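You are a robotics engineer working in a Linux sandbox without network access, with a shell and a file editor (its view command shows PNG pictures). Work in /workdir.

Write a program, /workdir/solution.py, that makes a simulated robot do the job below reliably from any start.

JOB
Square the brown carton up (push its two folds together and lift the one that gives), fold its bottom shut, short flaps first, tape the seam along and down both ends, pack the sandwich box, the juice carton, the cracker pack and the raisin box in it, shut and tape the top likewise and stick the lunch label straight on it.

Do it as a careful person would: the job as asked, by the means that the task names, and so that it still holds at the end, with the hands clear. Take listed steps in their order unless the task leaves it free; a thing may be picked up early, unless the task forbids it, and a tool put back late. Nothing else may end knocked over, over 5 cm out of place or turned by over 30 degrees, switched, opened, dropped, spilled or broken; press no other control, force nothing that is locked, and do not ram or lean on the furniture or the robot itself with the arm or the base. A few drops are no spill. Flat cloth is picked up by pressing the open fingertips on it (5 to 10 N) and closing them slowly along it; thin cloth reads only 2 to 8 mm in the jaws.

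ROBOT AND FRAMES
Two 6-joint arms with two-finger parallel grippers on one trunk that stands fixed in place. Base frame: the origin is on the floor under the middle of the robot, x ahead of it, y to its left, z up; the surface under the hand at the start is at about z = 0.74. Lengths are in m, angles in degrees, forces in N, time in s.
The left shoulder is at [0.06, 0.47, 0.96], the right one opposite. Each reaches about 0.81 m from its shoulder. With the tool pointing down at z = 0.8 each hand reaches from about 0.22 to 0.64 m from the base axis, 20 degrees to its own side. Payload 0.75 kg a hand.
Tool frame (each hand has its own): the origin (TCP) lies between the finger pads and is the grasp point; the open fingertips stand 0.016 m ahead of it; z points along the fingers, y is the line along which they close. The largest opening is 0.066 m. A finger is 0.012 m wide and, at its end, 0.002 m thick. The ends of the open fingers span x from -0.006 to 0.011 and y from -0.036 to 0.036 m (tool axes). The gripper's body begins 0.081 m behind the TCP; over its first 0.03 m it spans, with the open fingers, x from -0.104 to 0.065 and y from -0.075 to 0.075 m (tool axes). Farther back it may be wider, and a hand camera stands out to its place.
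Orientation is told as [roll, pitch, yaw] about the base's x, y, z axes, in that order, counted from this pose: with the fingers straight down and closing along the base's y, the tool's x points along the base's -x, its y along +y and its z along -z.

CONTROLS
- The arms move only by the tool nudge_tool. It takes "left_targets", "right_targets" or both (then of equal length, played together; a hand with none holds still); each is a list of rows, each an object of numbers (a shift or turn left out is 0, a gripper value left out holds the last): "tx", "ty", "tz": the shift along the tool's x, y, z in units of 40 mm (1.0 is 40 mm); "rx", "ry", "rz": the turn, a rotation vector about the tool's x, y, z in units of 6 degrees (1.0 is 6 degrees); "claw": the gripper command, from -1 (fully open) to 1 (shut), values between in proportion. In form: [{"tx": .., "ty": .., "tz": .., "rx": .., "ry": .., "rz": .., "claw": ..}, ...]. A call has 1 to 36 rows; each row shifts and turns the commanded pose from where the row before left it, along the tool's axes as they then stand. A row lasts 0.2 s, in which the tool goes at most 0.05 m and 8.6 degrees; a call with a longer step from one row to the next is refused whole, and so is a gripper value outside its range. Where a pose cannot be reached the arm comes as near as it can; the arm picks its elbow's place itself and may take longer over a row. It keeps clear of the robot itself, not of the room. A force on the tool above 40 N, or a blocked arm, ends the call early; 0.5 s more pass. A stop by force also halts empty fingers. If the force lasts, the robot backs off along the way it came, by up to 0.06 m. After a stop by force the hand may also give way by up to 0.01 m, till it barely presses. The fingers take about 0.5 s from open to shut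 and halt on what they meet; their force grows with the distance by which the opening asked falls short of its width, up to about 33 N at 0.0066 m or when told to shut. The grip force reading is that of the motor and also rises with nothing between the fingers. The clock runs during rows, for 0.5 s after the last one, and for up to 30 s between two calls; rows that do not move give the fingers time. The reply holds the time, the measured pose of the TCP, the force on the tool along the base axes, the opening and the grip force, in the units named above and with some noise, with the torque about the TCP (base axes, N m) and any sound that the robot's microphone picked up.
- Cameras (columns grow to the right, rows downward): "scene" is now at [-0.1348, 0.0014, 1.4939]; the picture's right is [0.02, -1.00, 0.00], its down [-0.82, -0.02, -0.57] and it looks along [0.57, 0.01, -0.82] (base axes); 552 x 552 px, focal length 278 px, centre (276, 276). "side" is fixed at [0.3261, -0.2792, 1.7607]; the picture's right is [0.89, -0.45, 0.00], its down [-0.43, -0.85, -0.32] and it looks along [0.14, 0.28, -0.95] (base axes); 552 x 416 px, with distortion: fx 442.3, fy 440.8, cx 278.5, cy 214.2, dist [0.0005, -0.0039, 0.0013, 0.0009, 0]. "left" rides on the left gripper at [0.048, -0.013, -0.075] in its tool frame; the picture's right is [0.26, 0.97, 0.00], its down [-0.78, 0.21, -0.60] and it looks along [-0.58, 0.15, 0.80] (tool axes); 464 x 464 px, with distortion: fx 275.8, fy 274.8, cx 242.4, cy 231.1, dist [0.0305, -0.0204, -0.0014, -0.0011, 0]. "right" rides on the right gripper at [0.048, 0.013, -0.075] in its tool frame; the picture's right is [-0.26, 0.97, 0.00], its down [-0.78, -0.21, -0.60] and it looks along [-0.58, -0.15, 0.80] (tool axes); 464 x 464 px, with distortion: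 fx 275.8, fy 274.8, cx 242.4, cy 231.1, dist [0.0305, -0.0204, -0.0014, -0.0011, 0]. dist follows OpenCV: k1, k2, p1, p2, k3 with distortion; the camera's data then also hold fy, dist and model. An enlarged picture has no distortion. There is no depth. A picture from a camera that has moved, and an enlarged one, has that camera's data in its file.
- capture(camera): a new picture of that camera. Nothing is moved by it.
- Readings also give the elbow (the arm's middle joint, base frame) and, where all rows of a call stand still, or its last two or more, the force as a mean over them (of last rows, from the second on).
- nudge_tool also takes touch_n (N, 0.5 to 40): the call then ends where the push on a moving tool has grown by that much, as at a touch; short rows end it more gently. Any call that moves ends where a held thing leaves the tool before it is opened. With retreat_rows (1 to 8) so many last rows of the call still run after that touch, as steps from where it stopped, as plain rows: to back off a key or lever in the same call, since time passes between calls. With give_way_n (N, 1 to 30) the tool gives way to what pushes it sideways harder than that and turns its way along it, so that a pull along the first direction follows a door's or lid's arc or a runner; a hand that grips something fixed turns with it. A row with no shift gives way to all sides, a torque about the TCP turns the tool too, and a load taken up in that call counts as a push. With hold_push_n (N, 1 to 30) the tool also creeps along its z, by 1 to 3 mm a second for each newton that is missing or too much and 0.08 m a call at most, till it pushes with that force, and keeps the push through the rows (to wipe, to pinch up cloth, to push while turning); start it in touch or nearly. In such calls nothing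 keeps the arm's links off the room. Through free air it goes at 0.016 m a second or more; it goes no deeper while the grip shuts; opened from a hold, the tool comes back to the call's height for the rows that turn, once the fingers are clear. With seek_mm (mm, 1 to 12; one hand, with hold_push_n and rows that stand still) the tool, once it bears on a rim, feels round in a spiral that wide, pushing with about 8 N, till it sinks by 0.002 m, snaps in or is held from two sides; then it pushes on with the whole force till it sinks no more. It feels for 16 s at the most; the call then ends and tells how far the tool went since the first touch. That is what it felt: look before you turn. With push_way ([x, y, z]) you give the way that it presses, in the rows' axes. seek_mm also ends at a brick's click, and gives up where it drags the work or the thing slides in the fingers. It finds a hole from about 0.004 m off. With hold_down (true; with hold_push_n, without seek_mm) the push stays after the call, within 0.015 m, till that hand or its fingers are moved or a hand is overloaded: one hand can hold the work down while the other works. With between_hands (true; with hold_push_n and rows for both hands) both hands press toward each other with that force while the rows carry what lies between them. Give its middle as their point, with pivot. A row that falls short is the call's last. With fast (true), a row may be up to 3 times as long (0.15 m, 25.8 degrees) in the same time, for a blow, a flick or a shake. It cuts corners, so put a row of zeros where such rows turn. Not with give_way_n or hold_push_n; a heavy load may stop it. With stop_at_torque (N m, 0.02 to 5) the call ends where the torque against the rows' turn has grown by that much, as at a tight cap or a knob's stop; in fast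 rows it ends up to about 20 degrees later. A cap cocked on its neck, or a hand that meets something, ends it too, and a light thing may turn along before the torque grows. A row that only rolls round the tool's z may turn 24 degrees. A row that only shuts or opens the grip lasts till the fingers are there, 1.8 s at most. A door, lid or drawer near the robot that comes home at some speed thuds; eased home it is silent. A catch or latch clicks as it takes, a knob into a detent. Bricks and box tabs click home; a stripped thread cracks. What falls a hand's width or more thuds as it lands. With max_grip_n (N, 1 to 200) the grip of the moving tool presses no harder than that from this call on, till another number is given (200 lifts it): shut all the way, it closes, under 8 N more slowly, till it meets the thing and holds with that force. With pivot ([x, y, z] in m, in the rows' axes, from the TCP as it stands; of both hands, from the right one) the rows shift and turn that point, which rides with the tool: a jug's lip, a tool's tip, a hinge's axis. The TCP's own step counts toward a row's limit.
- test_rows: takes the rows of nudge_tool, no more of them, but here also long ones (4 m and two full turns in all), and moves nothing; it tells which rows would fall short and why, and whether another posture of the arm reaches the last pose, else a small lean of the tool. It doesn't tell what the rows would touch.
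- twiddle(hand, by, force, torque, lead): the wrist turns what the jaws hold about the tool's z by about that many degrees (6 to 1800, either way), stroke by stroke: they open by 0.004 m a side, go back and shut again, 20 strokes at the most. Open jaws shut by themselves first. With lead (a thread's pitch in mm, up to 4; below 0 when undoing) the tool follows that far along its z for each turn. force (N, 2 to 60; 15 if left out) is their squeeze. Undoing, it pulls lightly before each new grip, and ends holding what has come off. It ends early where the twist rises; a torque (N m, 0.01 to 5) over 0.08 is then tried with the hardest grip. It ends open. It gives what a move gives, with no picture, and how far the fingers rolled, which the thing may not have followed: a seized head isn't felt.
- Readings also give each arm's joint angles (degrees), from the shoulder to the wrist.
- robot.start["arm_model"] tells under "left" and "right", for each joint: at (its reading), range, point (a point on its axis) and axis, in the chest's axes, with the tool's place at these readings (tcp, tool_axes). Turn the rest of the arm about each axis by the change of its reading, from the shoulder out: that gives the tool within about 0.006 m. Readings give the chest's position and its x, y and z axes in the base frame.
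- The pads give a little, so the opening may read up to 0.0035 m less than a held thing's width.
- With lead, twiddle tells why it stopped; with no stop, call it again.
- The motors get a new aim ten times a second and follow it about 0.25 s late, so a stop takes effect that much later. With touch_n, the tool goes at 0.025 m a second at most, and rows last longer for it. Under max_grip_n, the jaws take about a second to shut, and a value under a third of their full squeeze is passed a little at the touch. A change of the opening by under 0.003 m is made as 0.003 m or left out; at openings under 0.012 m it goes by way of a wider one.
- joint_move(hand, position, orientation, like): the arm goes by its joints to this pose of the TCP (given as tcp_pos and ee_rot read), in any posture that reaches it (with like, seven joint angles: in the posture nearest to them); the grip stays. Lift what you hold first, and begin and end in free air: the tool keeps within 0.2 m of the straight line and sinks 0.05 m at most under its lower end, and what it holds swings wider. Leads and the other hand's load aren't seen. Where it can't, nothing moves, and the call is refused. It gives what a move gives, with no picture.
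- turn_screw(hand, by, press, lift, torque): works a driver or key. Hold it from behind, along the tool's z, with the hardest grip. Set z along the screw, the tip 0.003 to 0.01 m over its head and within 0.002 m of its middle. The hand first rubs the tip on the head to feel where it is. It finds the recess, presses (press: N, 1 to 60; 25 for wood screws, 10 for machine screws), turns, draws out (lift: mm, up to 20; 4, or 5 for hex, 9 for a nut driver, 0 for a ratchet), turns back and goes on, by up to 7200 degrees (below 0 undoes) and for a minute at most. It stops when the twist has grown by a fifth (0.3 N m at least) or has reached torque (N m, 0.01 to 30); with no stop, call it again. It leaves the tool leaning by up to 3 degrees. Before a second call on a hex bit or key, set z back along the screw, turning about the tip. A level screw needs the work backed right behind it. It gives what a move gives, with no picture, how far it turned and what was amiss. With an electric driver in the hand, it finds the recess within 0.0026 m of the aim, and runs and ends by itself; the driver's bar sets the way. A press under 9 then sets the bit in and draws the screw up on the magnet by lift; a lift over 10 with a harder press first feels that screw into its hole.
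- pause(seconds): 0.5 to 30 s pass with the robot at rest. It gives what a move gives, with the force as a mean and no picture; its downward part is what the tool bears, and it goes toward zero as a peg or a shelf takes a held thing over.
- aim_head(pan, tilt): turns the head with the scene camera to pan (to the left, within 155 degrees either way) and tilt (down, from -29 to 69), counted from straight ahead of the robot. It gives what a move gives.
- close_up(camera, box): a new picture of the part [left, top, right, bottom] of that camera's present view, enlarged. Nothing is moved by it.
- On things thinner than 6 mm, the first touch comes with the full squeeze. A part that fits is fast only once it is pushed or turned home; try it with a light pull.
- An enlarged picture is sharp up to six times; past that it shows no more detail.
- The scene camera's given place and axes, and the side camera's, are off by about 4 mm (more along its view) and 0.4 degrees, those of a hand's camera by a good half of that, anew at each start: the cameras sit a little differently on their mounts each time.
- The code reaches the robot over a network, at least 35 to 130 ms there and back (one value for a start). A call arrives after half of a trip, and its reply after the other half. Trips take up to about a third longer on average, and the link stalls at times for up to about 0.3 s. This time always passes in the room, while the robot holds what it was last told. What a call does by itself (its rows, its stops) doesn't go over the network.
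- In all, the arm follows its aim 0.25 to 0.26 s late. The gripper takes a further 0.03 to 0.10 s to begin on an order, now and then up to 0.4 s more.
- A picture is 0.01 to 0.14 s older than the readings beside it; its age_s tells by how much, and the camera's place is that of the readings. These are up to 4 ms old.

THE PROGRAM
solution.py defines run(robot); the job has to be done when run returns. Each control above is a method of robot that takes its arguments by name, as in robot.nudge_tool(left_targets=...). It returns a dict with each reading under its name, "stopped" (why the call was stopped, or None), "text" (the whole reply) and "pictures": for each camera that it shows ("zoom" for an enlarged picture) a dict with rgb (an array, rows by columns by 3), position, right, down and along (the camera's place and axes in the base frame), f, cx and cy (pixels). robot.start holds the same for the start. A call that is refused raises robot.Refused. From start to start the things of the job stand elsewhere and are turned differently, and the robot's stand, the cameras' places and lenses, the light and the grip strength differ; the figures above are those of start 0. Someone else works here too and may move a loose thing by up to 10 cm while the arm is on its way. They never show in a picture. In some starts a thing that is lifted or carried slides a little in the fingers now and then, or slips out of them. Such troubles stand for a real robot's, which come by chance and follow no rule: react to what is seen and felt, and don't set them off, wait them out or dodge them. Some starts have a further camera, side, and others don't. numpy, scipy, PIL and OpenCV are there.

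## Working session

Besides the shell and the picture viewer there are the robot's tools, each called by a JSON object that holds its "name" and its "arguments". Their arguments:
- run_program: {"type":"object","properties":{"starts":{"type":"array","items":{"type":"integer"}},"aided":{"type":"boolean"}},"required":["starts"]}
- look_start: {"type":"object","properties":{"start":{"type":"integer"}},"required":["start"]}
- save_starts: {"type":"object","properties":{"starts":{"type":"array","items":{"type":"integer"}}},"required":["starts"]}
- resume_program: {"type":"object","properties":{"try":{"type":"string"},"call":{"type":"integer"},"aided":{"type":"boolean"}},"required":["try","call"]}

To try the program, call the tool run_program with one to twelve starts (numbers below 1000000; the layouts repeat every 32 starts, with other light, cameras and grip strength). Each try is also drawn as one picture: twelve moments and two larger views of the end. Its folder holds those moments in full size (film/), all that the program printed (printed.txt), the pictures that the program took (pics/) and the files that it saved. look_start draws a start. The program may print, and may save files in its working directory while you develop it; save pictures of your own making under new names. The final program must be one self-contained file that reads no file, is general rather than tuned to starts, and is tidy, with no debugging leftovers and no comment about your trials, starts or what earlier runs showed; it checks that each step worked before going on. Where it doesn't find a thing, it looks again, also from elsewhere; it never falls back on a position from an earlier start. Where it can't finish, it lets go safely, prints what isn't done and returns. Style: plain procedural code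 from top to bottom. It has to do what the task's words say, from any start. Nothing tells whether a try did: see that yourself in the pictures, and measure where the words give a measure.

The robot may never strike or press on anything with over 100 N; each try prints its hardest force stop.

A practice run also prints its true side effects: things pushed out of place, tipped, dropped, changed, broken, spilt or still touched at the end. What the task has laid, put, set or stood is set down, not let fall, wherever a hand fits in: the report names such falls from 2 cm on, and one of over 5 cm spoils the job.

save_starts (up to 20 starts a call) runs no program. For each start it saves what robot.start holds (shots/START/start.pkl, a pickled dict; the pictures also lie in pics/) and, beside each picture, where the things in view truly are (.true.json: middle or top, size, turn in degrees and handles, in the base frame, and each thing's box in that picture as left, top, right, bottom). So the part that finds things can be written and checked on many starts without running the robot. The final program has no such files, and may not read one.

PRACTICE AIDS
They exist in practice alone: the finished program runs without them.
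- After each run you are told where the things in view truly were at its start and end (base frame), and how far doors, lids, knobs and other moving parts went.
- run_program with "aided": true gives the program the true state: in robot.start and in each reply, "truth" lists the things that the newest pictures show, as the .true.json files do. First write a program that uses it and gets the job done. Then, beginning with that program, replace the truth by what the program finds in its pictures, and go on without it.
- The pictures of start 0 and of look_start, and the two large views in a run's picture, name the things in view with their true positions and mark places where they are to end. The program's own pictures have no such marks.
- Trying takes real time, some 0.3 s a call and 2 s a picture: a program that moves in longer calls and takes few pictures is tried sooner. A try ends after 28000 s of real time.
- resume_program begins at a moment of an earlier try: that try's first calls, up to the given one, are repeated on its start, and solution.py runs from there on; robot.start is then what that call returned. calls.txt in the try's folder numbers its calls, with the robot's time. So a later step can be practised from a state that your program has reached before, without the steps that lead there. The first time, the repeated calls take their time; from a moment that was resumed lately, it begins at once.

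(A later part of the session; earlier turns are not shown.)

View /workdir/v/a.png

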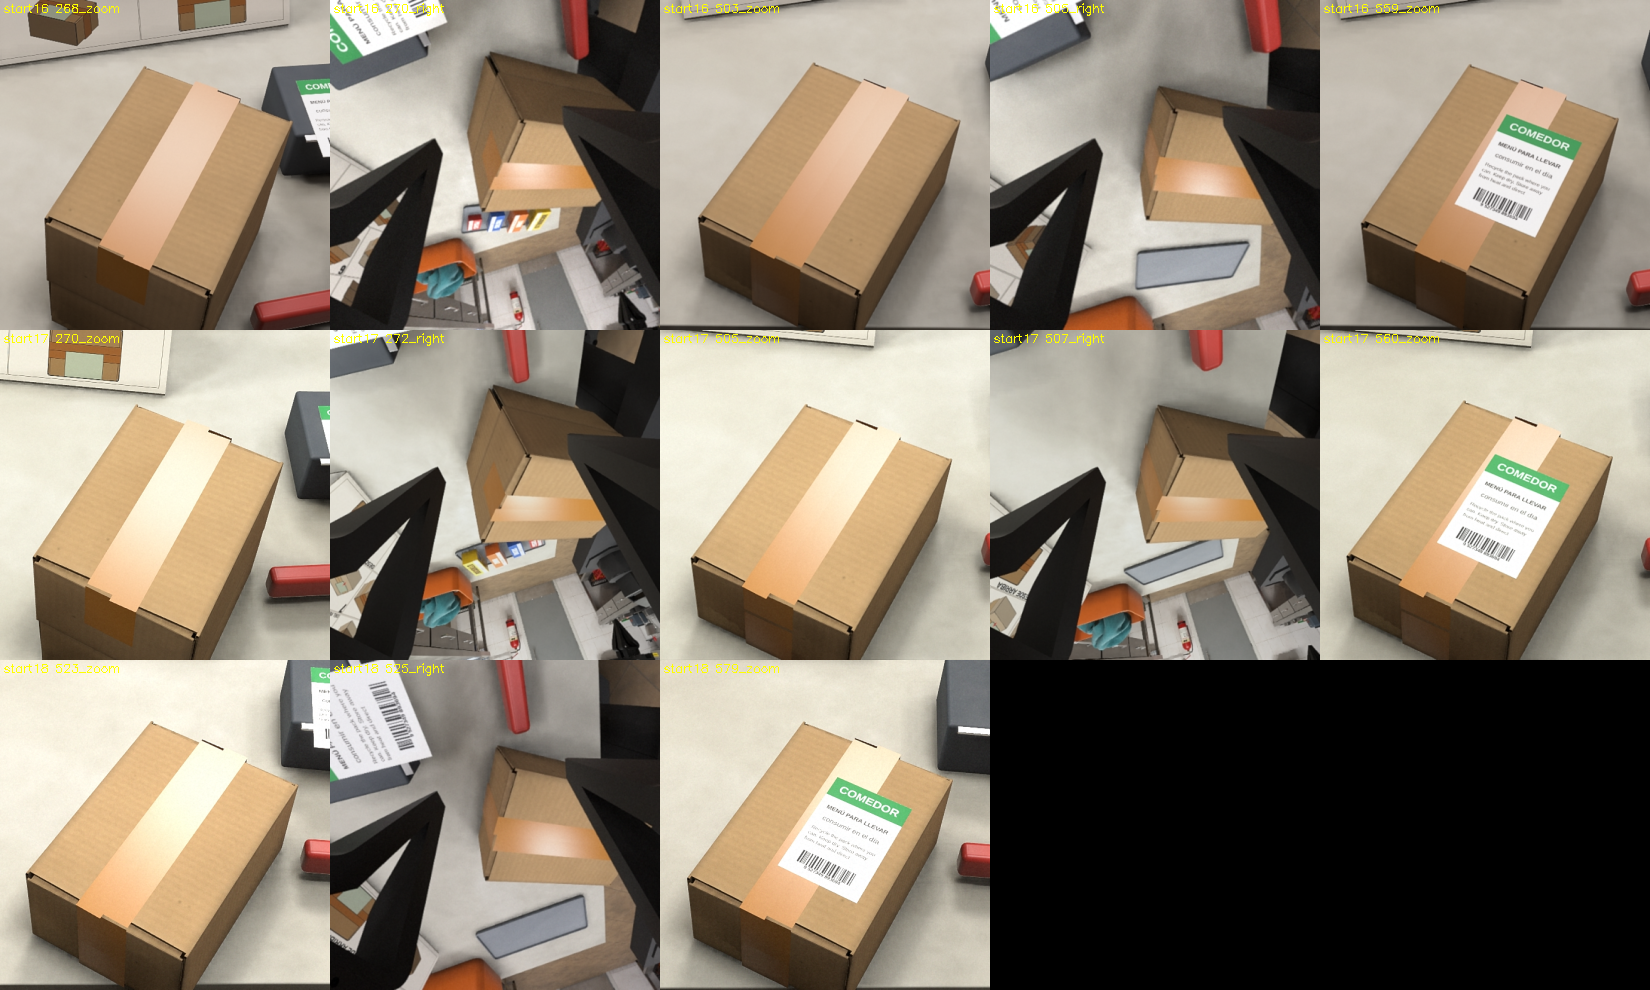

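View /workdir/runs/081_start25/film.png

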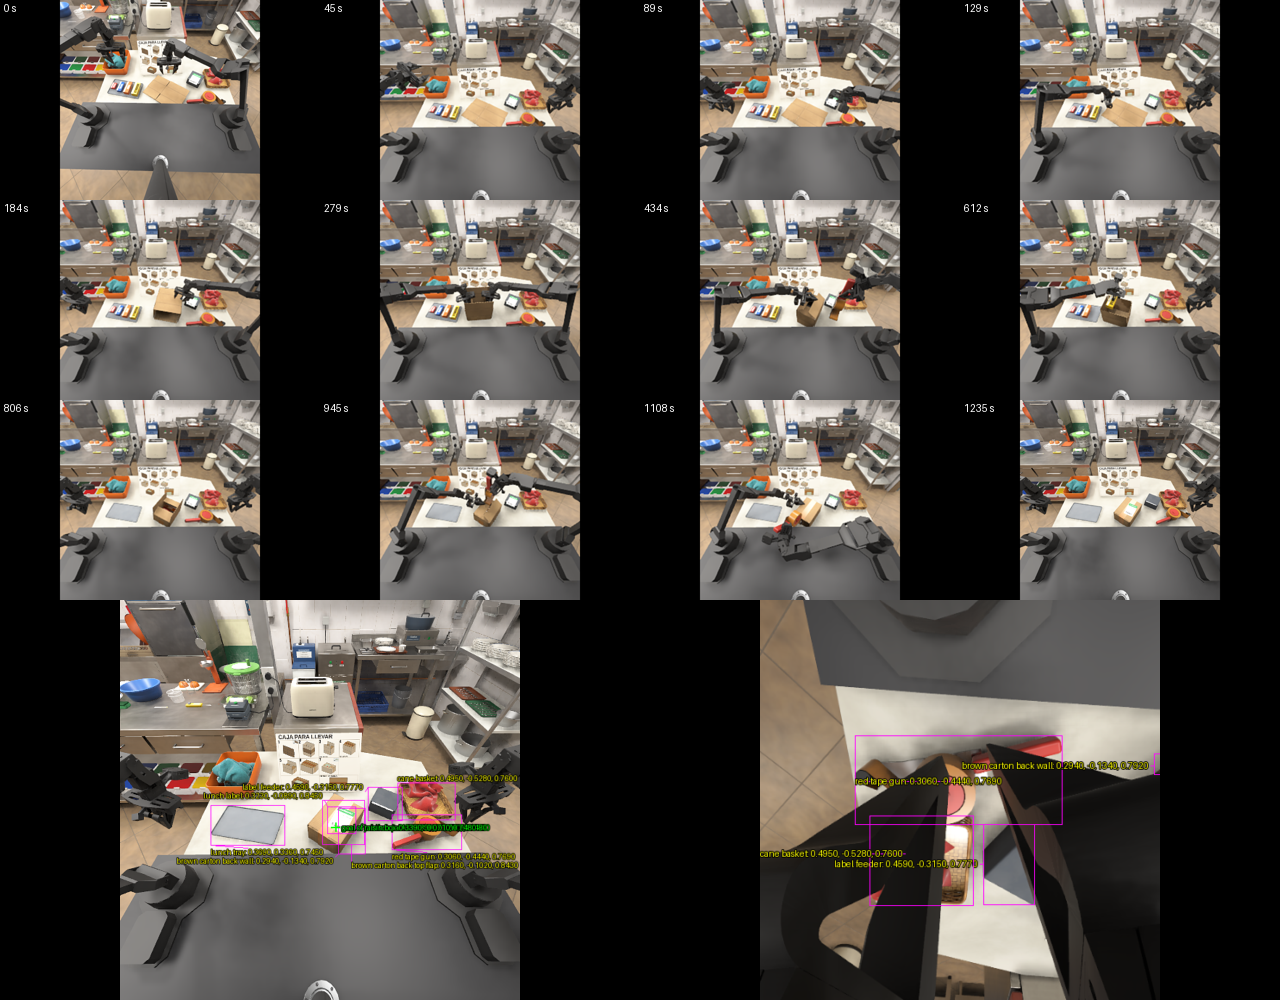

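```bash
cd /workdir; cat src/45_square.py
```

```text
# ---------------------------------------------- squaring up and turning over

OUTER_TIP = vec(0.002, -0.033, 0.016)


def on_flat(hand, flat, across, azimuth):
    """The open fingertips on the flat carton."""
    point, way = vec(-0.13, across, 0.01) if hand == "left" else vec(0.09, across, 0.013), flat[2] + 90 + azimuth
    return tip_at(placed(lying(flat, TABLE), point), axes(heading(way, 12), y=heading(way + 90)))


def drag_way(flat, goal, bulge):
    return [flat + (goal - flat) * t + np.r_[bulge, 0] * sind(180 * t) for t in np.linspace(0, 1, 9)]


def drag_flat(flat, goal):
    def cost(bulge):
        way = drag_way(flat, goal, bulge)[1:-1]
        room = sum(crowding(ground, 0.025, ("carton", "gun handle")) + crowding(ground) / 30 for ground in (footprint(x, FLAT) for x in way))
        return room + lack(min(x[0] for x in way) - S["edge"], 0.05) + 2000 * bulge @ bulge

    places, ways = drag_way(flat, goal, best_place(cost, vec(0, 0), (0.015, 0.015))), {}
    for h in HANDS:
        holds = [(across, SIDE[h] * azimuth) for across in (-0.02, 0, 0.02, 0.05) for azimuth in (50, 25, 0, 75)]
        ways[h] = min(([on_flat(h, x, *hold) for x in places] for hold in holds), key=lambda way: strain(h, way[::2]))
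        approach(h, [shifted(ways[h][0], 0.06 * Z)] + ways[h], grip=0.066)
    move(*[shifted(way[0], 0.012 * Z) for way in ways.values()])
    confirm_carton()
    move(*[way[0] for way in ways.values()], speed=0.04, push={h: -6 * Z for h in HANDS}, least=3)
    st()
    move(*ways.values(), speed=0.05)
    move(*[shifted(way[-1], 0.07 * Z) for way in ways.values()], push={h: 0 * Z for h in HANDS})


def leaning(lean):
    return axes(vec(sind(lean), 0.15, -cosd(lean)), x=-Y)


def slid(angle, slide):
    """How far the bottom wall has been pushed to the right when the short walls are at this angle."""
    return np.interp(angle, slide[1:], (0, slide[0]))


def at_left_fold(flat, slide, angle, gap=0.0):
    point = vec(-0.18 + slid(angle, slide) - gap, 0, np.interp(angle, (14, 32, 60), (0.002, 0.007, 0.012)))
    return compose(lying(flat, TABLE), tip_at(point, leaning(np.interp(angle, (15, 50, 88), (20, 22, 43)))))


def at_right_fold(flat, slide, angle, gap=0.0, lean=-24):
    point = vec(0.03 + slid(angle, slide) + SHORT * cosd(angle) + gap, 0, np.interp(angle, (14, 40), (0.002, CARD)) + SHORT * sind(angle))
    return compose(lying(flat, TABLE), (point - leaning(lean) @ OUTER_TIP, leaning(lean)))


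def squaring_ways(flat, slide, first=2):
    angles = np.linspace(first, 88, 4)
    return {"left": [at_left_fold(flat, slide, first, 0.015)] + [at_left_fold(flat, slide, a) for a in angles],
            "right": [at_right_fold(flat, slide, first, 0.015)] + [at_right_fold(flat, slide, a) for a in angles]
            + [at_right_fold(flat, slide, a, lean=-18) for a in (110, 134)]}


def moved_along(x, by):
    return x[:3] + np.r_[by * heading(x[2])[:2], 0]


def squaring_cost(x):
    flat, slide = x[:3], (x[3], 32, 80)
    room = 2 * crowding(footprint(flat, FLAT), 0.03)
    support = 10 * lack(placed(lying(flat, TABLE), np.array([(-0.18, -0.05, 0), (0.18, -0.05, 0)]))[:, 0].min() - S["edge"], 0.005)
    tube = lying(moved_along(flat, x[3] - SHORT / 2), ON_SIDE)
    clamps = {h: [compose(tube, clamping(h, FIRST_ROLL, gap)) for gap in (0, 0.02)] for h in HANDS}
    return room + support + strains(squaring_ways(flat, slide)) + strains(clamps) + 10 * lack(0.14 - x[3], 0)


def feel_table(hand, pose):
    """Touch the table under this pose with a fingertip; returns how much higher it lies than thought."""
    down = (TABLE - placed(pose, S["point"][hand])[2]) * Z
    go(hand, shifted(pose, down + 0.008 * Z), speed=0.04)
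    check_free(hand, 0.006)
    free = force_on(hand)[2]
    for height in (0.002, 0, -0.002):
        go(hand, shifted(pose, down + height * Z), speed=0.02)
        if force_on(hand)[2] > free + 12:
            break
    higher = placed(pose_of(hand), S["point"][hand])[2] - TABLE
    note("table", round(1000 * higher, 1), force_on(hand))
    return np.clip(higher + 0.0005, -0.003, 0.006) * Z


def push_folds(flat, first, distance):
    """Push the folds together till the right one rises, lift it, and bend the walls on till they stay square."""
    slide, u = (distance, max(first, 32), max(first + 10, 80)), heading(flat[2])
    S["point"]["right"] = OUTER_TIP
    ways = squaring_ways(flat, slide, first)
    for h, way in ways.items():
        approach(h, [shifted(way[0], 0.08 * Z)] + way, grip=0 if h == "left" else 0.066)
    move(*[shifted(way[0], 0.018 * Z) for way in ways.values()], speed=0.08)
    confirm_carton()
    lift = {h: feel_table(h, way[0]) if h == "left" or first < 5 else 0 * Z for h, way in ways.items()}
    reach = max((way[0][0] - shoulder(h))[0] * norm((way[0][0] - shoulder(h))[:2]) for h, way in ways.items())
    firm = min(20, 3.2 / reach)  # a farther arm gives way more

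    def left(angle, gap=0.0):
        return shifted(at_left_fold(flat, slide, angle, gap), lift["left"])

    def right(angle, gap=0.0, lean=-24):
        return shifted(at_right_fold(flat, slide, angle, gap, lean), lift["right"])

    move(left(first, 0.015), right(first, 0.015), speed=0.05)
    move(left(first), right(first), speed=0.03)
    st()
    for angles, squeeze, press, options in (((2,), firm, 0, dict(least=8, rest=3)), ((6, 14), firm, 0, dict(speed=0.03, rest=2)),
                                            ((20, 26, 32), 6, 3, dict(speed=0.06)), ((42, 52, 62, 72, 80, 88), 2, 4, dict(speed=0.06))):
        angles = [a for a in angles if a >= first]
        if angles:
            move([left(a) for a in angles], [right(a) for a in angles], push={"left": squeeze * u, "right": -squeeze * u - press * Z}, **options)
            watch(angles[-1])
    go("right", right(88, lean=-18), push=-1.5 * u - 9 * Z, least=3)
    go("left", shifted(left(88, 0.02), 0.01 * Z), push=0 * Z)
    step("left", 0.15 * Z - 0.05 * u)
    note_carton("on its side", moved_along(flat, distance - SHORT / 2))
    park("left")
    arc = [right(a, lean=-18) for a in np.linspace(88, 134, 7)]
    go("right", arc[1:], push=-u - 5 * Z, speed=0.07)
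    call("pause", seconds=20)
    watch("over")
    go("right", arc[-2::-1], push=-4 * Z, speed=0.07)
    step("right", 0.02 * Z, push=0 * Z)
    S["point"]["right"] = 0.016 * Z
    step("right", 0.06 * Z + 0.08 * u)


def square_up():
    see_carton("on its side")
    if abs(S["skew"]) < 7:
        return True
    if S["skew"] > 82:
        note_carton("on its side", find_flat_carton()[0], 88)
    x, angle = S["carton"], 90 - S["skew"]
    if angle > 2:
        flat, first = moved_along(x, SHORT / 2 * (1 - cosd(angle))), min(angle, 75)

        def cost(slide):
            ground = footprint(moved_along(flat, slide - SHORT / 2), (END, TIP))
            return slide + 4 * crowding(ground) + strains(squaring_ways(flat, (slide, first, first + 10), first))

        return push_folds(flat, first, min(np.arange(0, 0.13, 0.01), key=cost))
    look_for_gun()
    here = min((np.r_[x, slide] for slide in np.arange(0.13, 0, -0.01)), key=lambda place: squaring_cost(place) + 10 * abs(place[3] - 0.12))
    note("here", here, squaring_cost(here))
    there = best_place(squaring_cost, vec(max(0.39, S["edge"] + 0.08), 0.02, -90, 0.12), (0.02, 0.02, 6, 0.02))
    apart = norm((here - there)[:3] * (1, 1, 0.003))
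    if apart > 0.06 or (apart > 0.012 and squaring_cost(here) > squaring_cost(there) + 1 + 10 * S["done"].count("drag")):
        drag_flat(x, there[:3])
        S["done"].append("drag")
        note_carton("on its side", there, 88)
    else:
        push_folds(x, 2, here[3])


# Half the distance between the clamped walls, the place held on them, the height of the origin while it rolls,
# and how far the hands lean back at first.
FIRST_ROLL, SECOND_ROLL = (END, vec(0, -0.012, 0.038), TABLE + 0.165, 45), (FLANK, vec(0, -0.02, 0.02), TABLE + 0.183, 25)


def clamping(hand, roll, gap=0.0):
    """The open fingertips on a wall, in axes whose x runs from the left hand to the right one."""
    s, up = -SIDE[hand], rx(roll[3]) @ Z
    return tip_at(roll[1] - s * (roll[0] + gap) * X, axes(s * cosd(9) * X - sind(9) * up, x=-up))


def clamp_ways(frames, roll):
    """The hands' ways as they close in on the carton, take it through these frames and draw back."""
    gaps = [0.015] + [0] * len(frames) + [0.02]
    return {h: [compose(frame, clamping(h, roll, gap)) for frame, gap in zip(frames[:1] + frames + frames[-1:], gaps)] for h in HANDS}


def rolled(start, end, roll):
    """The frames of a carton that is lifted, has its near side turned up and is set down."""
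    frames = [start]
    for t in np.linspace(0, 1, 7):
        p, R = blend(start, end, t)
        frames.append((vec(p[0], p[1], roll[2]), R @ rx(-90 * t)))
    return frames + [(end[0] - 0.004 * Z, end[1] @ rx(-90))]


def carry_carton(frames, roll):
    ways, a, b = clamp_ways(frames, roll), frames[0][1][:, 0], frames[-1][1][:, 0]
    for h in HANDS:
        approach(h, [shifted(ways[h][0], 0.1 * Z + 0.01 * SIDE[h] * a)] + ways[h], grip=0.066)
    move(*[way[0] for way in ways.values()])
    confirm_carton()
    move(*[way[1] for way in ways.values()], speed=0.04)
    move(*[way[1] for way in ways.values()], push={"left": 10 * a, "right": -10 * a}, least=3)
    watch("clamped")
    move(*[way[2:-2] for way in ways.values()], speed=0.08, push={"left": 10 * b, "right": -10 * b})
    watch("rolled")
    move(*[way[-2] for way in ways.values()], speed=0.05)
    watch("set down")
    move(*[way[-1] for way in ways.values()], push={h: 0 * Z for h in HANDS}, speed=0.06)
    move(*[shifted(ways[h][-1], 0.13 * Z + 0.02 * SIDE[h] * b) for h in HANDS])


def stand_bottom_up():
    if see_carton("on its side", "bottom up") == "bottom up":
        return True
    if abs(S["skew"]) > 12:
        square_up()
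        return False
    start = lying(moved_along(S["carton"], FIRST_ROLL[1][2] * sind(S["skew"])), ON_SIDE)

    def cost(x):
        carton = lying(x, ON_FLAPS)
        return cramped(x, 0.08) + strains(clamp_ways(rolled(start, carton, FIRST_ROLL), FIRST_ROLL)) + creasing_cost(carton, 140)

    goal = best_place(cost, vec(max(0.365, S["edge"] + 0.085), -0.01, -90), (0.02, 0.02, 6))
    carry_carton(rolled(start, lying(goal, ON_FLAPS), FIRST_ROLL), FIRST_ROLL)
    note_carton("bottom up", goal)


LEFT_FLAP = tip_at(vec(0, 0.077, 0.0925), axes(-cosd(30) * Z - sind(30) * X, x=-X))
NEAR_FLAP = [tip_at(vec(0.01, -0.077, 0.096), axes(-cosd(lean) * Z - sind(lean) * X, x=X)) for lean in (11, 24)]


def righting_way(x, goal):
    """The left hand's way as it takes the carton by a long flap from lying on its end to standing upright."""
    corners, way = slab(vec(-END, -FLANK, -LID), 2 * END * X, 2 * FLANK * Y, (LID + TIP) * Z), []
    for t in np.linspace(0, 1, 9):
        p, R = blend(compose(lying(x, ON_END), TOWARD_ROBOT), lying(goal + (0, 0, 180), ON_BOTTOM), t)
        way.append(compose((vec(p[0], p[1], TABLE - (corners @ R[2]).min() + 0.012 * abs(sind(180 * t)) ** 0.5), R), LEFT_FLAP))
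    return [compose(way[0], (-0.06 * Z, np.eye(3)))] + way


def packing_place():
    return vec(max(0.36, S["edge"] + 0.085), 0, -105)


def lay_on_end():
    if see_carton("bottom up", "on its end") == "on its end":
        return True
    start = lying((*S["carton"][:2], wrap(S["carton"][2] + 20, 180) - 110), ON_FLAPS)

    def cost(x):
        ways = clamp_ways(rolled(start, lying(x - (0, 0, 90), ON_END), SECOND_ROLL), SECOND_ROLL)
        return cramped(x - (0.03, 0, 0), 0.06) + strains(ways) + strain("left", righting_way(x, packing_place())[:5])

    goal = best_place(cost, vec(max(0.425, S["edge"] + 0.11), 0, -10), (0.02, 0.02, 6))
    carry_carton(rolled(start, lying(goal - (0, 0, 90), ON_END), SECOND_ROLL), SECOND_ROLL)
    note_carton("on its end", goal)


def stand_upright():
    if see_carton("on its end", "upright") == "upright":
        return True
    x = S["carton"]

    def cost(goal):
        carton = lying(goal, ON_BOTTOM)
        mark("carton", carton, (-END, -FLANK, 0), (END, FLANK, TIP))
        packing = sum(strain("left", stowing_way(lying(goal + (0, 0, 180), ON_BOTTOM), name)[::2])
                      + min(easiest_grasp(name, S["at"][name])[0], 25) for name in PACKS)
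        return cramped(goal, 0.07) + strain("left", righting_way(x, goal)) + packing + creasing_cost(carton, 130)

    goal = best_place(cost, packing_place(), (0.02, 0.02, 6))
    note_carton("on its end", x, S["skew"], S["flaps"])
    way = righting_way(x, goal)
    approach("left", way, grip=0.05)
    pinch_flap("left", way[1])
    go("left", way[2:], speed=0.08, spin=25)
    watch("righted")
    note_carton("upright", goal)
    jaws("left", 0.03)
    step("left", 0.07 * Z)


def pinch_flap(hand, grasp):
    go(hand, compose(grasp, (-0.045 * Z, np.eye(3))))
    confirm_carton()
    go(hand, grasp, speed=0.07)
    jaws(hand, 0, 4)
    note("flap", width_of(hand))
```

```bash
cd /workdir; cat src/55_tape.py; grep -n "" runs/081_start25/calls.txt | sed -n '455,600p' | awk '{printf "%s %s %s | ", $1,$2,$4}' | sed 's/[0-9]*://g'; ls runs/081_start25/pics | grep png | sort -n | tail -42 | tr '\n' ' '; ls runs/081_start25/film
```

```text
# ------------------------------------------------------------------- taping

GUN_POINTS = np.vstack([HANDLE[0], ROLL[0, ::3], ROLL[0, 1::3], drum(*ROLLER[:2], 0.014, -0.029, 0.029)[0, ::3]])
NOSE_DOWN = np.column_stack([-Z, X, -Y])


def hanging(droop_angle=48):
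    """The gun in the tool's axes, as it hangs from the fingers."""
    R = np.column_stack([vec(cosd(droop_angle), 0, sind(droop_angle)), -Y, vec(sind(droop_angle), 0, -cosd(droop_angle))])
    return vec(0, 0, 0.006) + R @ vec(0.047, 0.0165, 0.014), R


def gun_grasp(gun, lean=0):
    return compose(gun, (vec(-0.053, -0.017, -0.005 + 0.02 * sind(lean)), rx(-lean) @ np.diag([1, -1, -1])))


def gun_arc(gun):
    """The hand's way from the gun lying flat to the gun hanging free, its nose staying on the table at first."""
    grasp, nose = gun_grasp(gun), gun[1][:, 0]
    return [shifted(grasp, 0.22 * sind(a) * Z + 0.2 * (1 - cosd(a)) * nose) for a in range(0, 51, 10)] + [shifted(grasp, 0.24 * Z + 0.06 * nose)]


def off_body(pose):
    return gap_to(placed(pose, GRIPPER), BODY)


def grip_gun(lean):
    """Shut the fingers lightly on the handle, after a look from close by."""
    grasp = gun_grasp(S["at"]["gun"], lean)
    approach("right", [shifted(grasp, 0.09 * Z), grasp], grip=0.066)
    go("right", shifted(grasp, 0.045 * Z))
    cam = hand_picture("right")
    gun = settle(cam, gun_parts(cam), S["at"]["gun"], (0.003, 0.003, 0))
    note("gun", lean, (gun[0] - S["at"]["gun"][0]) * 1000, share(cam, colour(cam, "red"), placed(gun, HANDLE)))
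    if norm(gun[0] - S["at"]["gun"][0]) > 0.02 or share(cam, colour(cam, "red"), placed(gun, HANDLE)) < 0.6:
        raise Trouble("the tape gun has been moved")
    note_gun(gun)
    go("right", shifted(gun_grasp(gun, lean), 0.035 * Z), grip=0.042 + lean / 3000, least=3)
    go("right", gun_grasp(gun, lean), speed=0.06)
    width = jaws("right", 0, 6, max_grip_n=15)
    note("gun width", width)
    if not 0.015 < width < 0.027 + lean / 2000:
        raise Trouble("the fingers have missed the tape gun's handle")


def draw_gun_out(gun):
    """Slide a gun that lies too near the robot to be taken from straight above."""
    out = gun[1][:, 1]
    grip_gun(max(range(8, 21, 4), key=lambda lean: min(0.01, off_body(gun_grasp(gun, lean)))))
    by = max(np.arange(0.01, 0.07, 0.003), key=lambda d: min(0.01, off_body(shifted(gun_grasp(S["at"]["gun"]), d * out))))
    step("right", by * out, speed=0.04)
    jaws("right", 0.05, max_grip_n=200)
    note_gun(shifted(gun, by * out))
    step("right", 0.09 * Z)


def take_gun():
    for _ in range(3):
        park("right")
        look_for_gun()
        if off_body(gun_grasp(S["at"]["gun"])) > 0.004:
            break
        draw_gun_out(S["at"]["gun"])
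    grip_gun(0)
    take_up("right", "gun", placed(hanging(), GUN_POINTS), (0.42, vec(0.06, 0, 0.04)))
    del S["things"]["gun handle"]
    go("right", gun_arc(S["at"]["gun"])[1:], speed=0.07)
    jaws("right", 0, max_grip_n=200)


def gun_in_hand():
    """Hold the gun up before the head to see by what angle it droops in the fingers."""
    R = rz(-25) @ NOSE_DOWN
    approach("right", [compose((vec(0.2, -0.22, 0.93) - R @ ROLLER, R), inverse(hanging()))])
    cam, tool = head_picture(vec(0.2, -0.22, 1), 0.15), pose_of("right")
    strand = drum(*ROLLER[:2], ROLLER_RADIUS, -0.023, 0.025)
    strand[0, 8:16, :2] = 0.06, 0.045

    def solids(x):
        return placed(compose(tool, hanging(x[0])), np.concatenate([ROLL, strand])) + x[1] * cam["right"] + x[2] * cam["down"]

    tape = colour(cam, "tape")
    x, _ = best_of(lambda x: under(cam, tape - 0.3, solids(x))[0], [vec(a, 0, 0) for a in (34, 48, 62)], (3, 0.004, 0.004))
    note("held", x, share(cam, tape, solids(x)), width_of("right"))
    if share(cam, tape, solids(x)) < 0.42 or not 30 < x[0] < 62 or norm(x[1:]) > 0.03:
        raise Trouble("the tape gun does not hang as it should")
    return x[0] + 1.4


def lay_gun():
    gun = S["at"]["gun"]
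    way = gun_arc(shifted(gun, -0.006 * gun[1][:, 0]))[::-1]
    approach("right", way)
    go("right", way[1:3], speed=0.07)
    S["load"]["right"] = (0.0, np.zeros(3))
    go("right", way[3:], speed=0.07)
    jaws("right", 0.042)
    let_go("right")
    note_gun(gun)
    step("right", 0.1 * Z)


def rolling(carton, held, along, height, lean):
    """The tool pose that has the gun's roller here, its handle leaning so far toward the near end."""
    R = ry(-lean) @ NOSE_DOWN
    return compose(carton, compose((vec(along, 0, LID + height) - R @ ROLLER, R), inverse(held)))


def taping_way(carton, held):
    out, r = END + ROLLER_RADIUS, ROLLER_RADIUS
    stops = ((out + 0.015, 0.01, 0), (out + 0.015, -0.043, 0), (out, r, 0), (0.05, r, 15), (-END, r, 25),
             (-out - 0.008, r, 54), (-out - 0.014, -0.012, 56), (-out - 0.014, -0.047, 56), (-out - 0.06, 0.022, 35))
    return [rolling(carton, held, *at) for at in stops]


def bear_down(pose, push):
    """Press the roller down at this pose and follow till the flaps are met; returns how much lower they lie than thought."""
    depth = 0.0
    for _ in range(2):
        go("right", shifted(pose, -depth * Z), push=push, speed=0.03, least=3)
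        depth += np.clip((placed(aim_of("right"), S["point"]["right"]) - placed(pose_of("right"), S["point"]["right"]))[2], -0.008, 0.008)
    note("bear", round(depth * 1000, 1), force_on("right"))
    if depth > 0.014:
        raise Trouble("the roller has missed the carton")
    go("right", shifted(pose, -depth * Z), speed=0.03)
    return depth


def draw_tape(carton, droop_angle):
    """Hold the flaps shut with the left hand and roll the tape up the far end, along the seam and down the near end."""
    u, w = carton[1][:, 0], carton[1][:, 1]
    out, r = END + ROLLER_RADIUS, ROLLER_RADIUS

    def at(along, height, lean, aside=0.0):
        return shifted(rolling(carton, hanging(droop_angle - lean / 20), along, height, lean), aside * w)

    approach("left", [across_seam(carton, 0, -0.04, 0.06), across_seam(carton, 0, -0.032)], grip=0)
    confirm_carton()
    go("left", across_seam(carton, 0, -0.032), speed=0.05, push=-10 * Z)
    go("left", across_seam(carton, 0, -0.032), push=-20 * Z, least=3)
    note_carton(S["stance"], S["carton"], S["skew"], (90, 90, 70, 70))
    S["point"]["right"] = placed(hanging(droop_angle), ROLLER)
    approach("right", taping_way(carton, hanging(droop_angle)))
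    go("right", at(out + 0.015, -0.037, 0), speed=0.07)
    wg("free")
    note("free", 1000 * (pose_of("right")[0] - aim_of("right")[0]))
    check_free("right", 0.009)
    go("right", at(out, -0.037, 0), speed=0.03, push=-10 * u, least=4)
    wg("touch")
    go("right", at(out, 0.006, 0), speed=0.03)
    wg("up")
    go("right", at(out, r + 0.006, 0), push=-2 * u, least=4)
    wg("corner")
    go("right", [at(out - 0.006, r + 0.01, 2), at(END - 0.016, r + 0.007, 6)], speed=0.03, push=-3 * u)
    wg("over")
    top = r - bear_down(at(END - 0.018, r, 8), -12 * Z - 3 * u)
    wg("top")
    go("right", at(0.05, top, 15), speed=0.04)
    go("left", across_seam(carton, 0, -0.032, 0.006), push=0 * Z, least=2)
    go("left", across_seam(carton, 0.02, 0.045, 0.03))
    go("left", across_seam(carton, 0.02, 0.045), speed=0.05)
    go("left", across_seam(carton, 0.02, 0.045), push=-15 * Z, least=3)
    top -= bear_down(at(0.05, top, 15), -12 * Z - 3 * u)
    wg("mid")
    go("right", [at(0, top, 18), at(-END + 0.004, top, 22)], speed=0.04)
    wg("end")
    go("right", at(-END, top, 50), push=-6 * Z)
    wg("edge")
    go("right", at(-out - 0.008, r + 0.003, 54), speed=0.03, push=-2 * Z)
    for first, last, aside in ((-0.012, -0.012, 0.012), (-0.024, -0.045, 0.018)):  # the push sways the gun to the right
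        go("right", at(-out - 0.014, first, 56, aside - 0.008), speed=0.04, push=0 * Z)
        go("right", at(-out, first, 56, aside), speed=0.03, push=10 * u, least=3)
        wg("wall")
        go("right", at(-out, last, 56, aside), speed=0.03)
        wg("down")
        go("right", at(-out - 0.014, last, 56, 0.01), speed=0.04, push=0 * Z, least=2)
    go("right", [at(-out - 0.06, 0.022, 35), at(-out - 0.06, 0.075, 20)], speed=0.06)
    S["point"]["right"] = 0.016 * Z
    go("left", across_seam(carton, 0.02, 0.045, 0.03), push=0 * Z)
    step("left", 0.05 * Z + 0.05 * w)


def tape_shown(cam, carton, spots):
    """For each of these places on the carton's middle line, whether its colour differs from the card on both sides."""
    picture = np.log(cv2.GaussianBlur(cam["rgb"].astype(np.float32), (0, 0), 1.5) + 5)
    at = project(cam, placed(carton, np.array(spots)[:, None] + np.outer((-0.012, 0.012, -0.042, 0.042), Y))) - 0.5
    colours = cv2.remap(picture, at.astype(np.float32), None, cv2.INTER_LINEAR)
    red, green, blue = (colours[:, :2] - colours[:, 2:]).mean(1).T
    note("tape", (np.linalg.norm([red - green, green - blue, (red + green + blue) / 9], axis=0) * 100).round().astype(int))
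    return np.linalg.norm([red - green, green - blue, (red + green + blue) / 9], axis=0) > 0.04


def is_taped(carton):
    """See the tape along the seam and down the near end from the head, and down the far end from the right hand."""
    cam, end = head_picture(carton[0] + LID * Z, 0.15), placed(carton, vec(END, 0, 0.03))
    seam = tape_shown(cam, carton, [(along, 0, LID) for along in np.linspace(-0.095, 0.095, 20)])
    near = tape_shown(cam, carton, [(-END, 0, height) for height in (0.04, 0.032, 0.024)])
    views = [looking_at("right", end, heading(S["carton"][2] + azimuth, tilt), 0.24) for azimuth in (120, 140, 160) for tilt in (35, 50)]
    approach("right", [min(views, key=lambda pose: strain("right", [pose], ()))], grip=0.066)
    far = tape_shown(hand_picture("right"), carton, [(END, 0, height) for height in (0.04, 0.032, 0.024)])
    return seam.mean() > 0.85 and near.all() and far.all()


def tape_seam(stance):
    if not fold_long_flaps(stance):
        return False
    if min(S["flaps"][2:]) > 75:
        if is_taped(standing()):
            return True
        if S["done"].count(stance + " strip") >= 3:
            S["doubts"].append(f"the tape may not be whole on the side that was up with the carton {stance}")
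            return True
    take_gun()
    draw_tape(standing(), gun_in_hand())
    S["done"].append(stance + " strip")
    lay_gun()
    S["flaps"][:] = SHUT
455 903.8 nudge_tool | 456 908.6 nudge_tool | 457 909.8 nudge_tool | 458 911.9 nudge_tool | 459 912.0 close_up | 460 917.0 nudge_tool | 461 917.1 close_up | 462 919.3 nudge_tool | 463 920.5 nudge_tool | 464 923.6 nudge_tool | 465 925.0 nudge_tool | 466 926.4 nudge_tool | 467 928.6 nudge_tool | 468 930.0 nudge_tool | 469 932.4 nudge_tool | 470 933.6 nudge_tool | 471 934.8 nudge_tool | 472 935.6 nudge_tool | 473 938.0 nudge_tool | 474 939.3 nudge_tool | 475 940.7 nudge_tool | 476 941.9 nudge_tool | 477 943.1 nudge_tool | 478 944.3 nudge_tool | 479 945.5 nudge_tool | 480 946.3 nudge_tool | 481 951.5 nudge_tool | 482 953.6 nudge_tool | 483 955.5 nudge_tool | 484 957.1 nudge_tool | 485 958.8 nudge_tool | 486 959.6 nudge_tool | 487 961.3 nudge_tool | 488 962.3 nudge_tool | 489 963.5 nudge_tool | 490 964.9 nudge_tool | 491 966.1 nudge_tool | 492 970.3 nudge_tool | 493 971.3 nudge_tool | 494 972.5 nudge_tool | 495 976.6 nudge_tool | 496 979.1 nudge_tool | 497 982.1 nudge_tool | 498 982.9 joint_move | 499 984.4 nudge_tool | 500 986.0 nudge_tool | 501 986.8 joint_move | 502 988.6 nudge_tool | 503 990.2 nudge_tool | 504 992.6 nudge_tool | 505 995.8 nudge_tool | 506 996.6 joint_move | 507 1001.3 nudge_tool | 508 1002.1 joint_move | 509 1004.6 nudge_tool | 510 1005.4 joint_move | 511 1006.8 nudge_tool | 512 1008.6 nudge_tool | 513 1009.4 joint_move | 514 1010.8 nudge_tool | 515 1012.6 nudge_tool | 516 1013.9 nudge_tool | 517 1015.7 nudge_tool | 518 1015.8 close_up | 519 1016.5 close_up | 520 1016.8 close_up | 521 1020.8 nudge_tool | 522 1021.8 nudge_tool | 523 1021.9 capture | 524 1023.2 nudge_tool | 525 1024.4 nudge_tool | 526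 1027.2 nudge_tool | 527 1029.4 nudge_tool | 528 1031.6 nudge_tool | 529 1033.0 nudge_tool | 530 1036.7 nudge_tool | 531 1036.8 close_up | 532 1037.2 close_up | 533 1040.8 nudge_tool | 534 1041.8 nudge_tool | 535 1041.9 capture | 536 1043.1 nudge_tool | 537 1044.3 nudge_tool | 538 1047.1 nudge_tool | 539 1051.9 nudge_tool | 540 1053.1 nudge_tool | 541 1056.5 nudge_tool | 542 1056.5 close_up | 543 1061.5 nudge_tool | 544 1061.6 close_up | 545 1063.8 nudge_tool | 546 1065.0 nudge_tool | 547 1068.5 nudge_tool | 548 1070.0 nudge_tool | 549 1071.4 nudge_tool | 550 1073.6 nudge_tool | 551 1075.0 nudge_tool | 552 1077.4 nudge_tool | 553 1078.6 nudge_tool | 554 1079.8 nudge_tool | 555 1080.6 nudge_tool | 556 1083.1 nudge_tool | 557 1084.4 nudge_tool | 558 1085.8 nudge_tool | 559 1087.0 nudge_tool | 560 1088.2 nudge_tool | 561 1089.4 nudge_tool | 562 1090.6 nudge_tool | 563 1091.4 nudge_tool | 564 1096.6 nudge_tool | 565 1098.2 nudge_tool | 566 1100.0 nudge_tool | 567 1101.6 nudge_tool | 568 1102.9 nudge_tool | 569 1103.7 nudge_tool | 570 1104.7 nudge_tool | 571 1105.7 nudge_tool | 572 1106.9 nudge_tool | 573 1108.3 nudge_tool | 574 1109.5 nudge_tool | 575 1113.8 nudge_tool | 576 1114.8 nudge_tool | 577 1116.0 nudge_tool | 578 1121.1 nudge_tool | 579 1123.5 nudge_tool | 580 1126.6 nudge_tool | 581 1128.8 nudge_tool | 582 1130.4 nudge_tool | 583 1135.3 nudge_tool | 584 1138.6 nudge_tool | 585 1138.7 close_up | 586 1139.3 close_up | 587 1142.2 nudge_tool | 588 1142.3 capture | 589 1145.4 nudge_tool | 590 1145.5 close_up | 591 1146.2 close_up | 592 1146.3 close_up | 593 1147.1 close_up | 594 1147.3 close_up | 595 1155.2 nudge_tool | 596 1156.2 nudge_tool | 597 1157.5 nudge_tool | 598 1157.5 capture | 599 1159.6 nudge_tool | 600 1161.2 nudge_tool | 430_zoom.png 431_zoom.png 434_zoom.png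 442_zoom.png 443_zoom.png 446_zoom.png 454_zoom.png 455_zoom.png 459_zoom.png 483_zoom.png 484_zoom.png 485_zoom.png 486_zoom.png 489_right.png 497_zoom.png 498_zoom.png 502_right.png 509_zoom.png 511_zoom.png 570_zoom.png 571_zoom.png 572_zoom.png 575_right.png 583_zoom.png 584_zoom.png 587_right.png 595_zoom.png 597_zoom.png 639_zoom.png 640_zoom.png 642_right.png 644_zoom.png 645_zoom.png 646_zoom.png 647_zoom.png 648_zoom.png 652_right.png 659_zoom.png 671_zoom.png 672_zoom.png 695_zoom.png 696_zoom.png 00_0s.png
01_45s.png
02_89s.png
03_129s.png
04_184s.png
05_279s.png
06_434s.png
07_612s.png
08_806s.png
09_945s.png
10_1108s.png
11_1235s.png
```

```bash
cd /workdir; cat > sh.py <<'E'
import sys,cv2,numpy as np
run=sys.argv[1]; ims=[]; W=400
for n in sys.argv[2:]:
    import glob
    p=glob.glob('runs/%s/pics/%s*.png'%(run,n if '_' in n else n+'_'))+glob.glob('runs/%s/film/%s*.png'%(run,n.lstrip('f')))*n.startswith('f')
    im=cv2.imread(p[0]); s=W/max(im.shape[:2]); im=cv2.resize(im,None,fx=s,fy=s,interpolation=cv2.INTER_AREA)
    c=np.zeros((W,W,3),np.uint8); c[:im.shape[0],:im.shape[1]]=im[:W,:W]
    cv2.putText(c,n,(3,14),0,.5,(0,255,255),1); ims.append(c)
while len(ims)%4: ims.append(np.zeros((W,W,3),np.uint8))
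cv2.imwrite('v/a.png',np.vstack([np.hstack(ims[i:i+4]) for i in range(0,len(ims),4)]))
E
python3 sh.py 081_start25 498 502 570 572 575 584 640 645 671 672 695 696; cat src/60_pack.py | sed -n '/label/,$p' | tail -n +1 | grep -n "def " 
```

```text
6:def on_label(along, across, height, pitch):
10:def labelling_way(carton):
16:def take_label():
36:def lay_label(carton):
56:def rub_label(label):
70:def stick_label():
```

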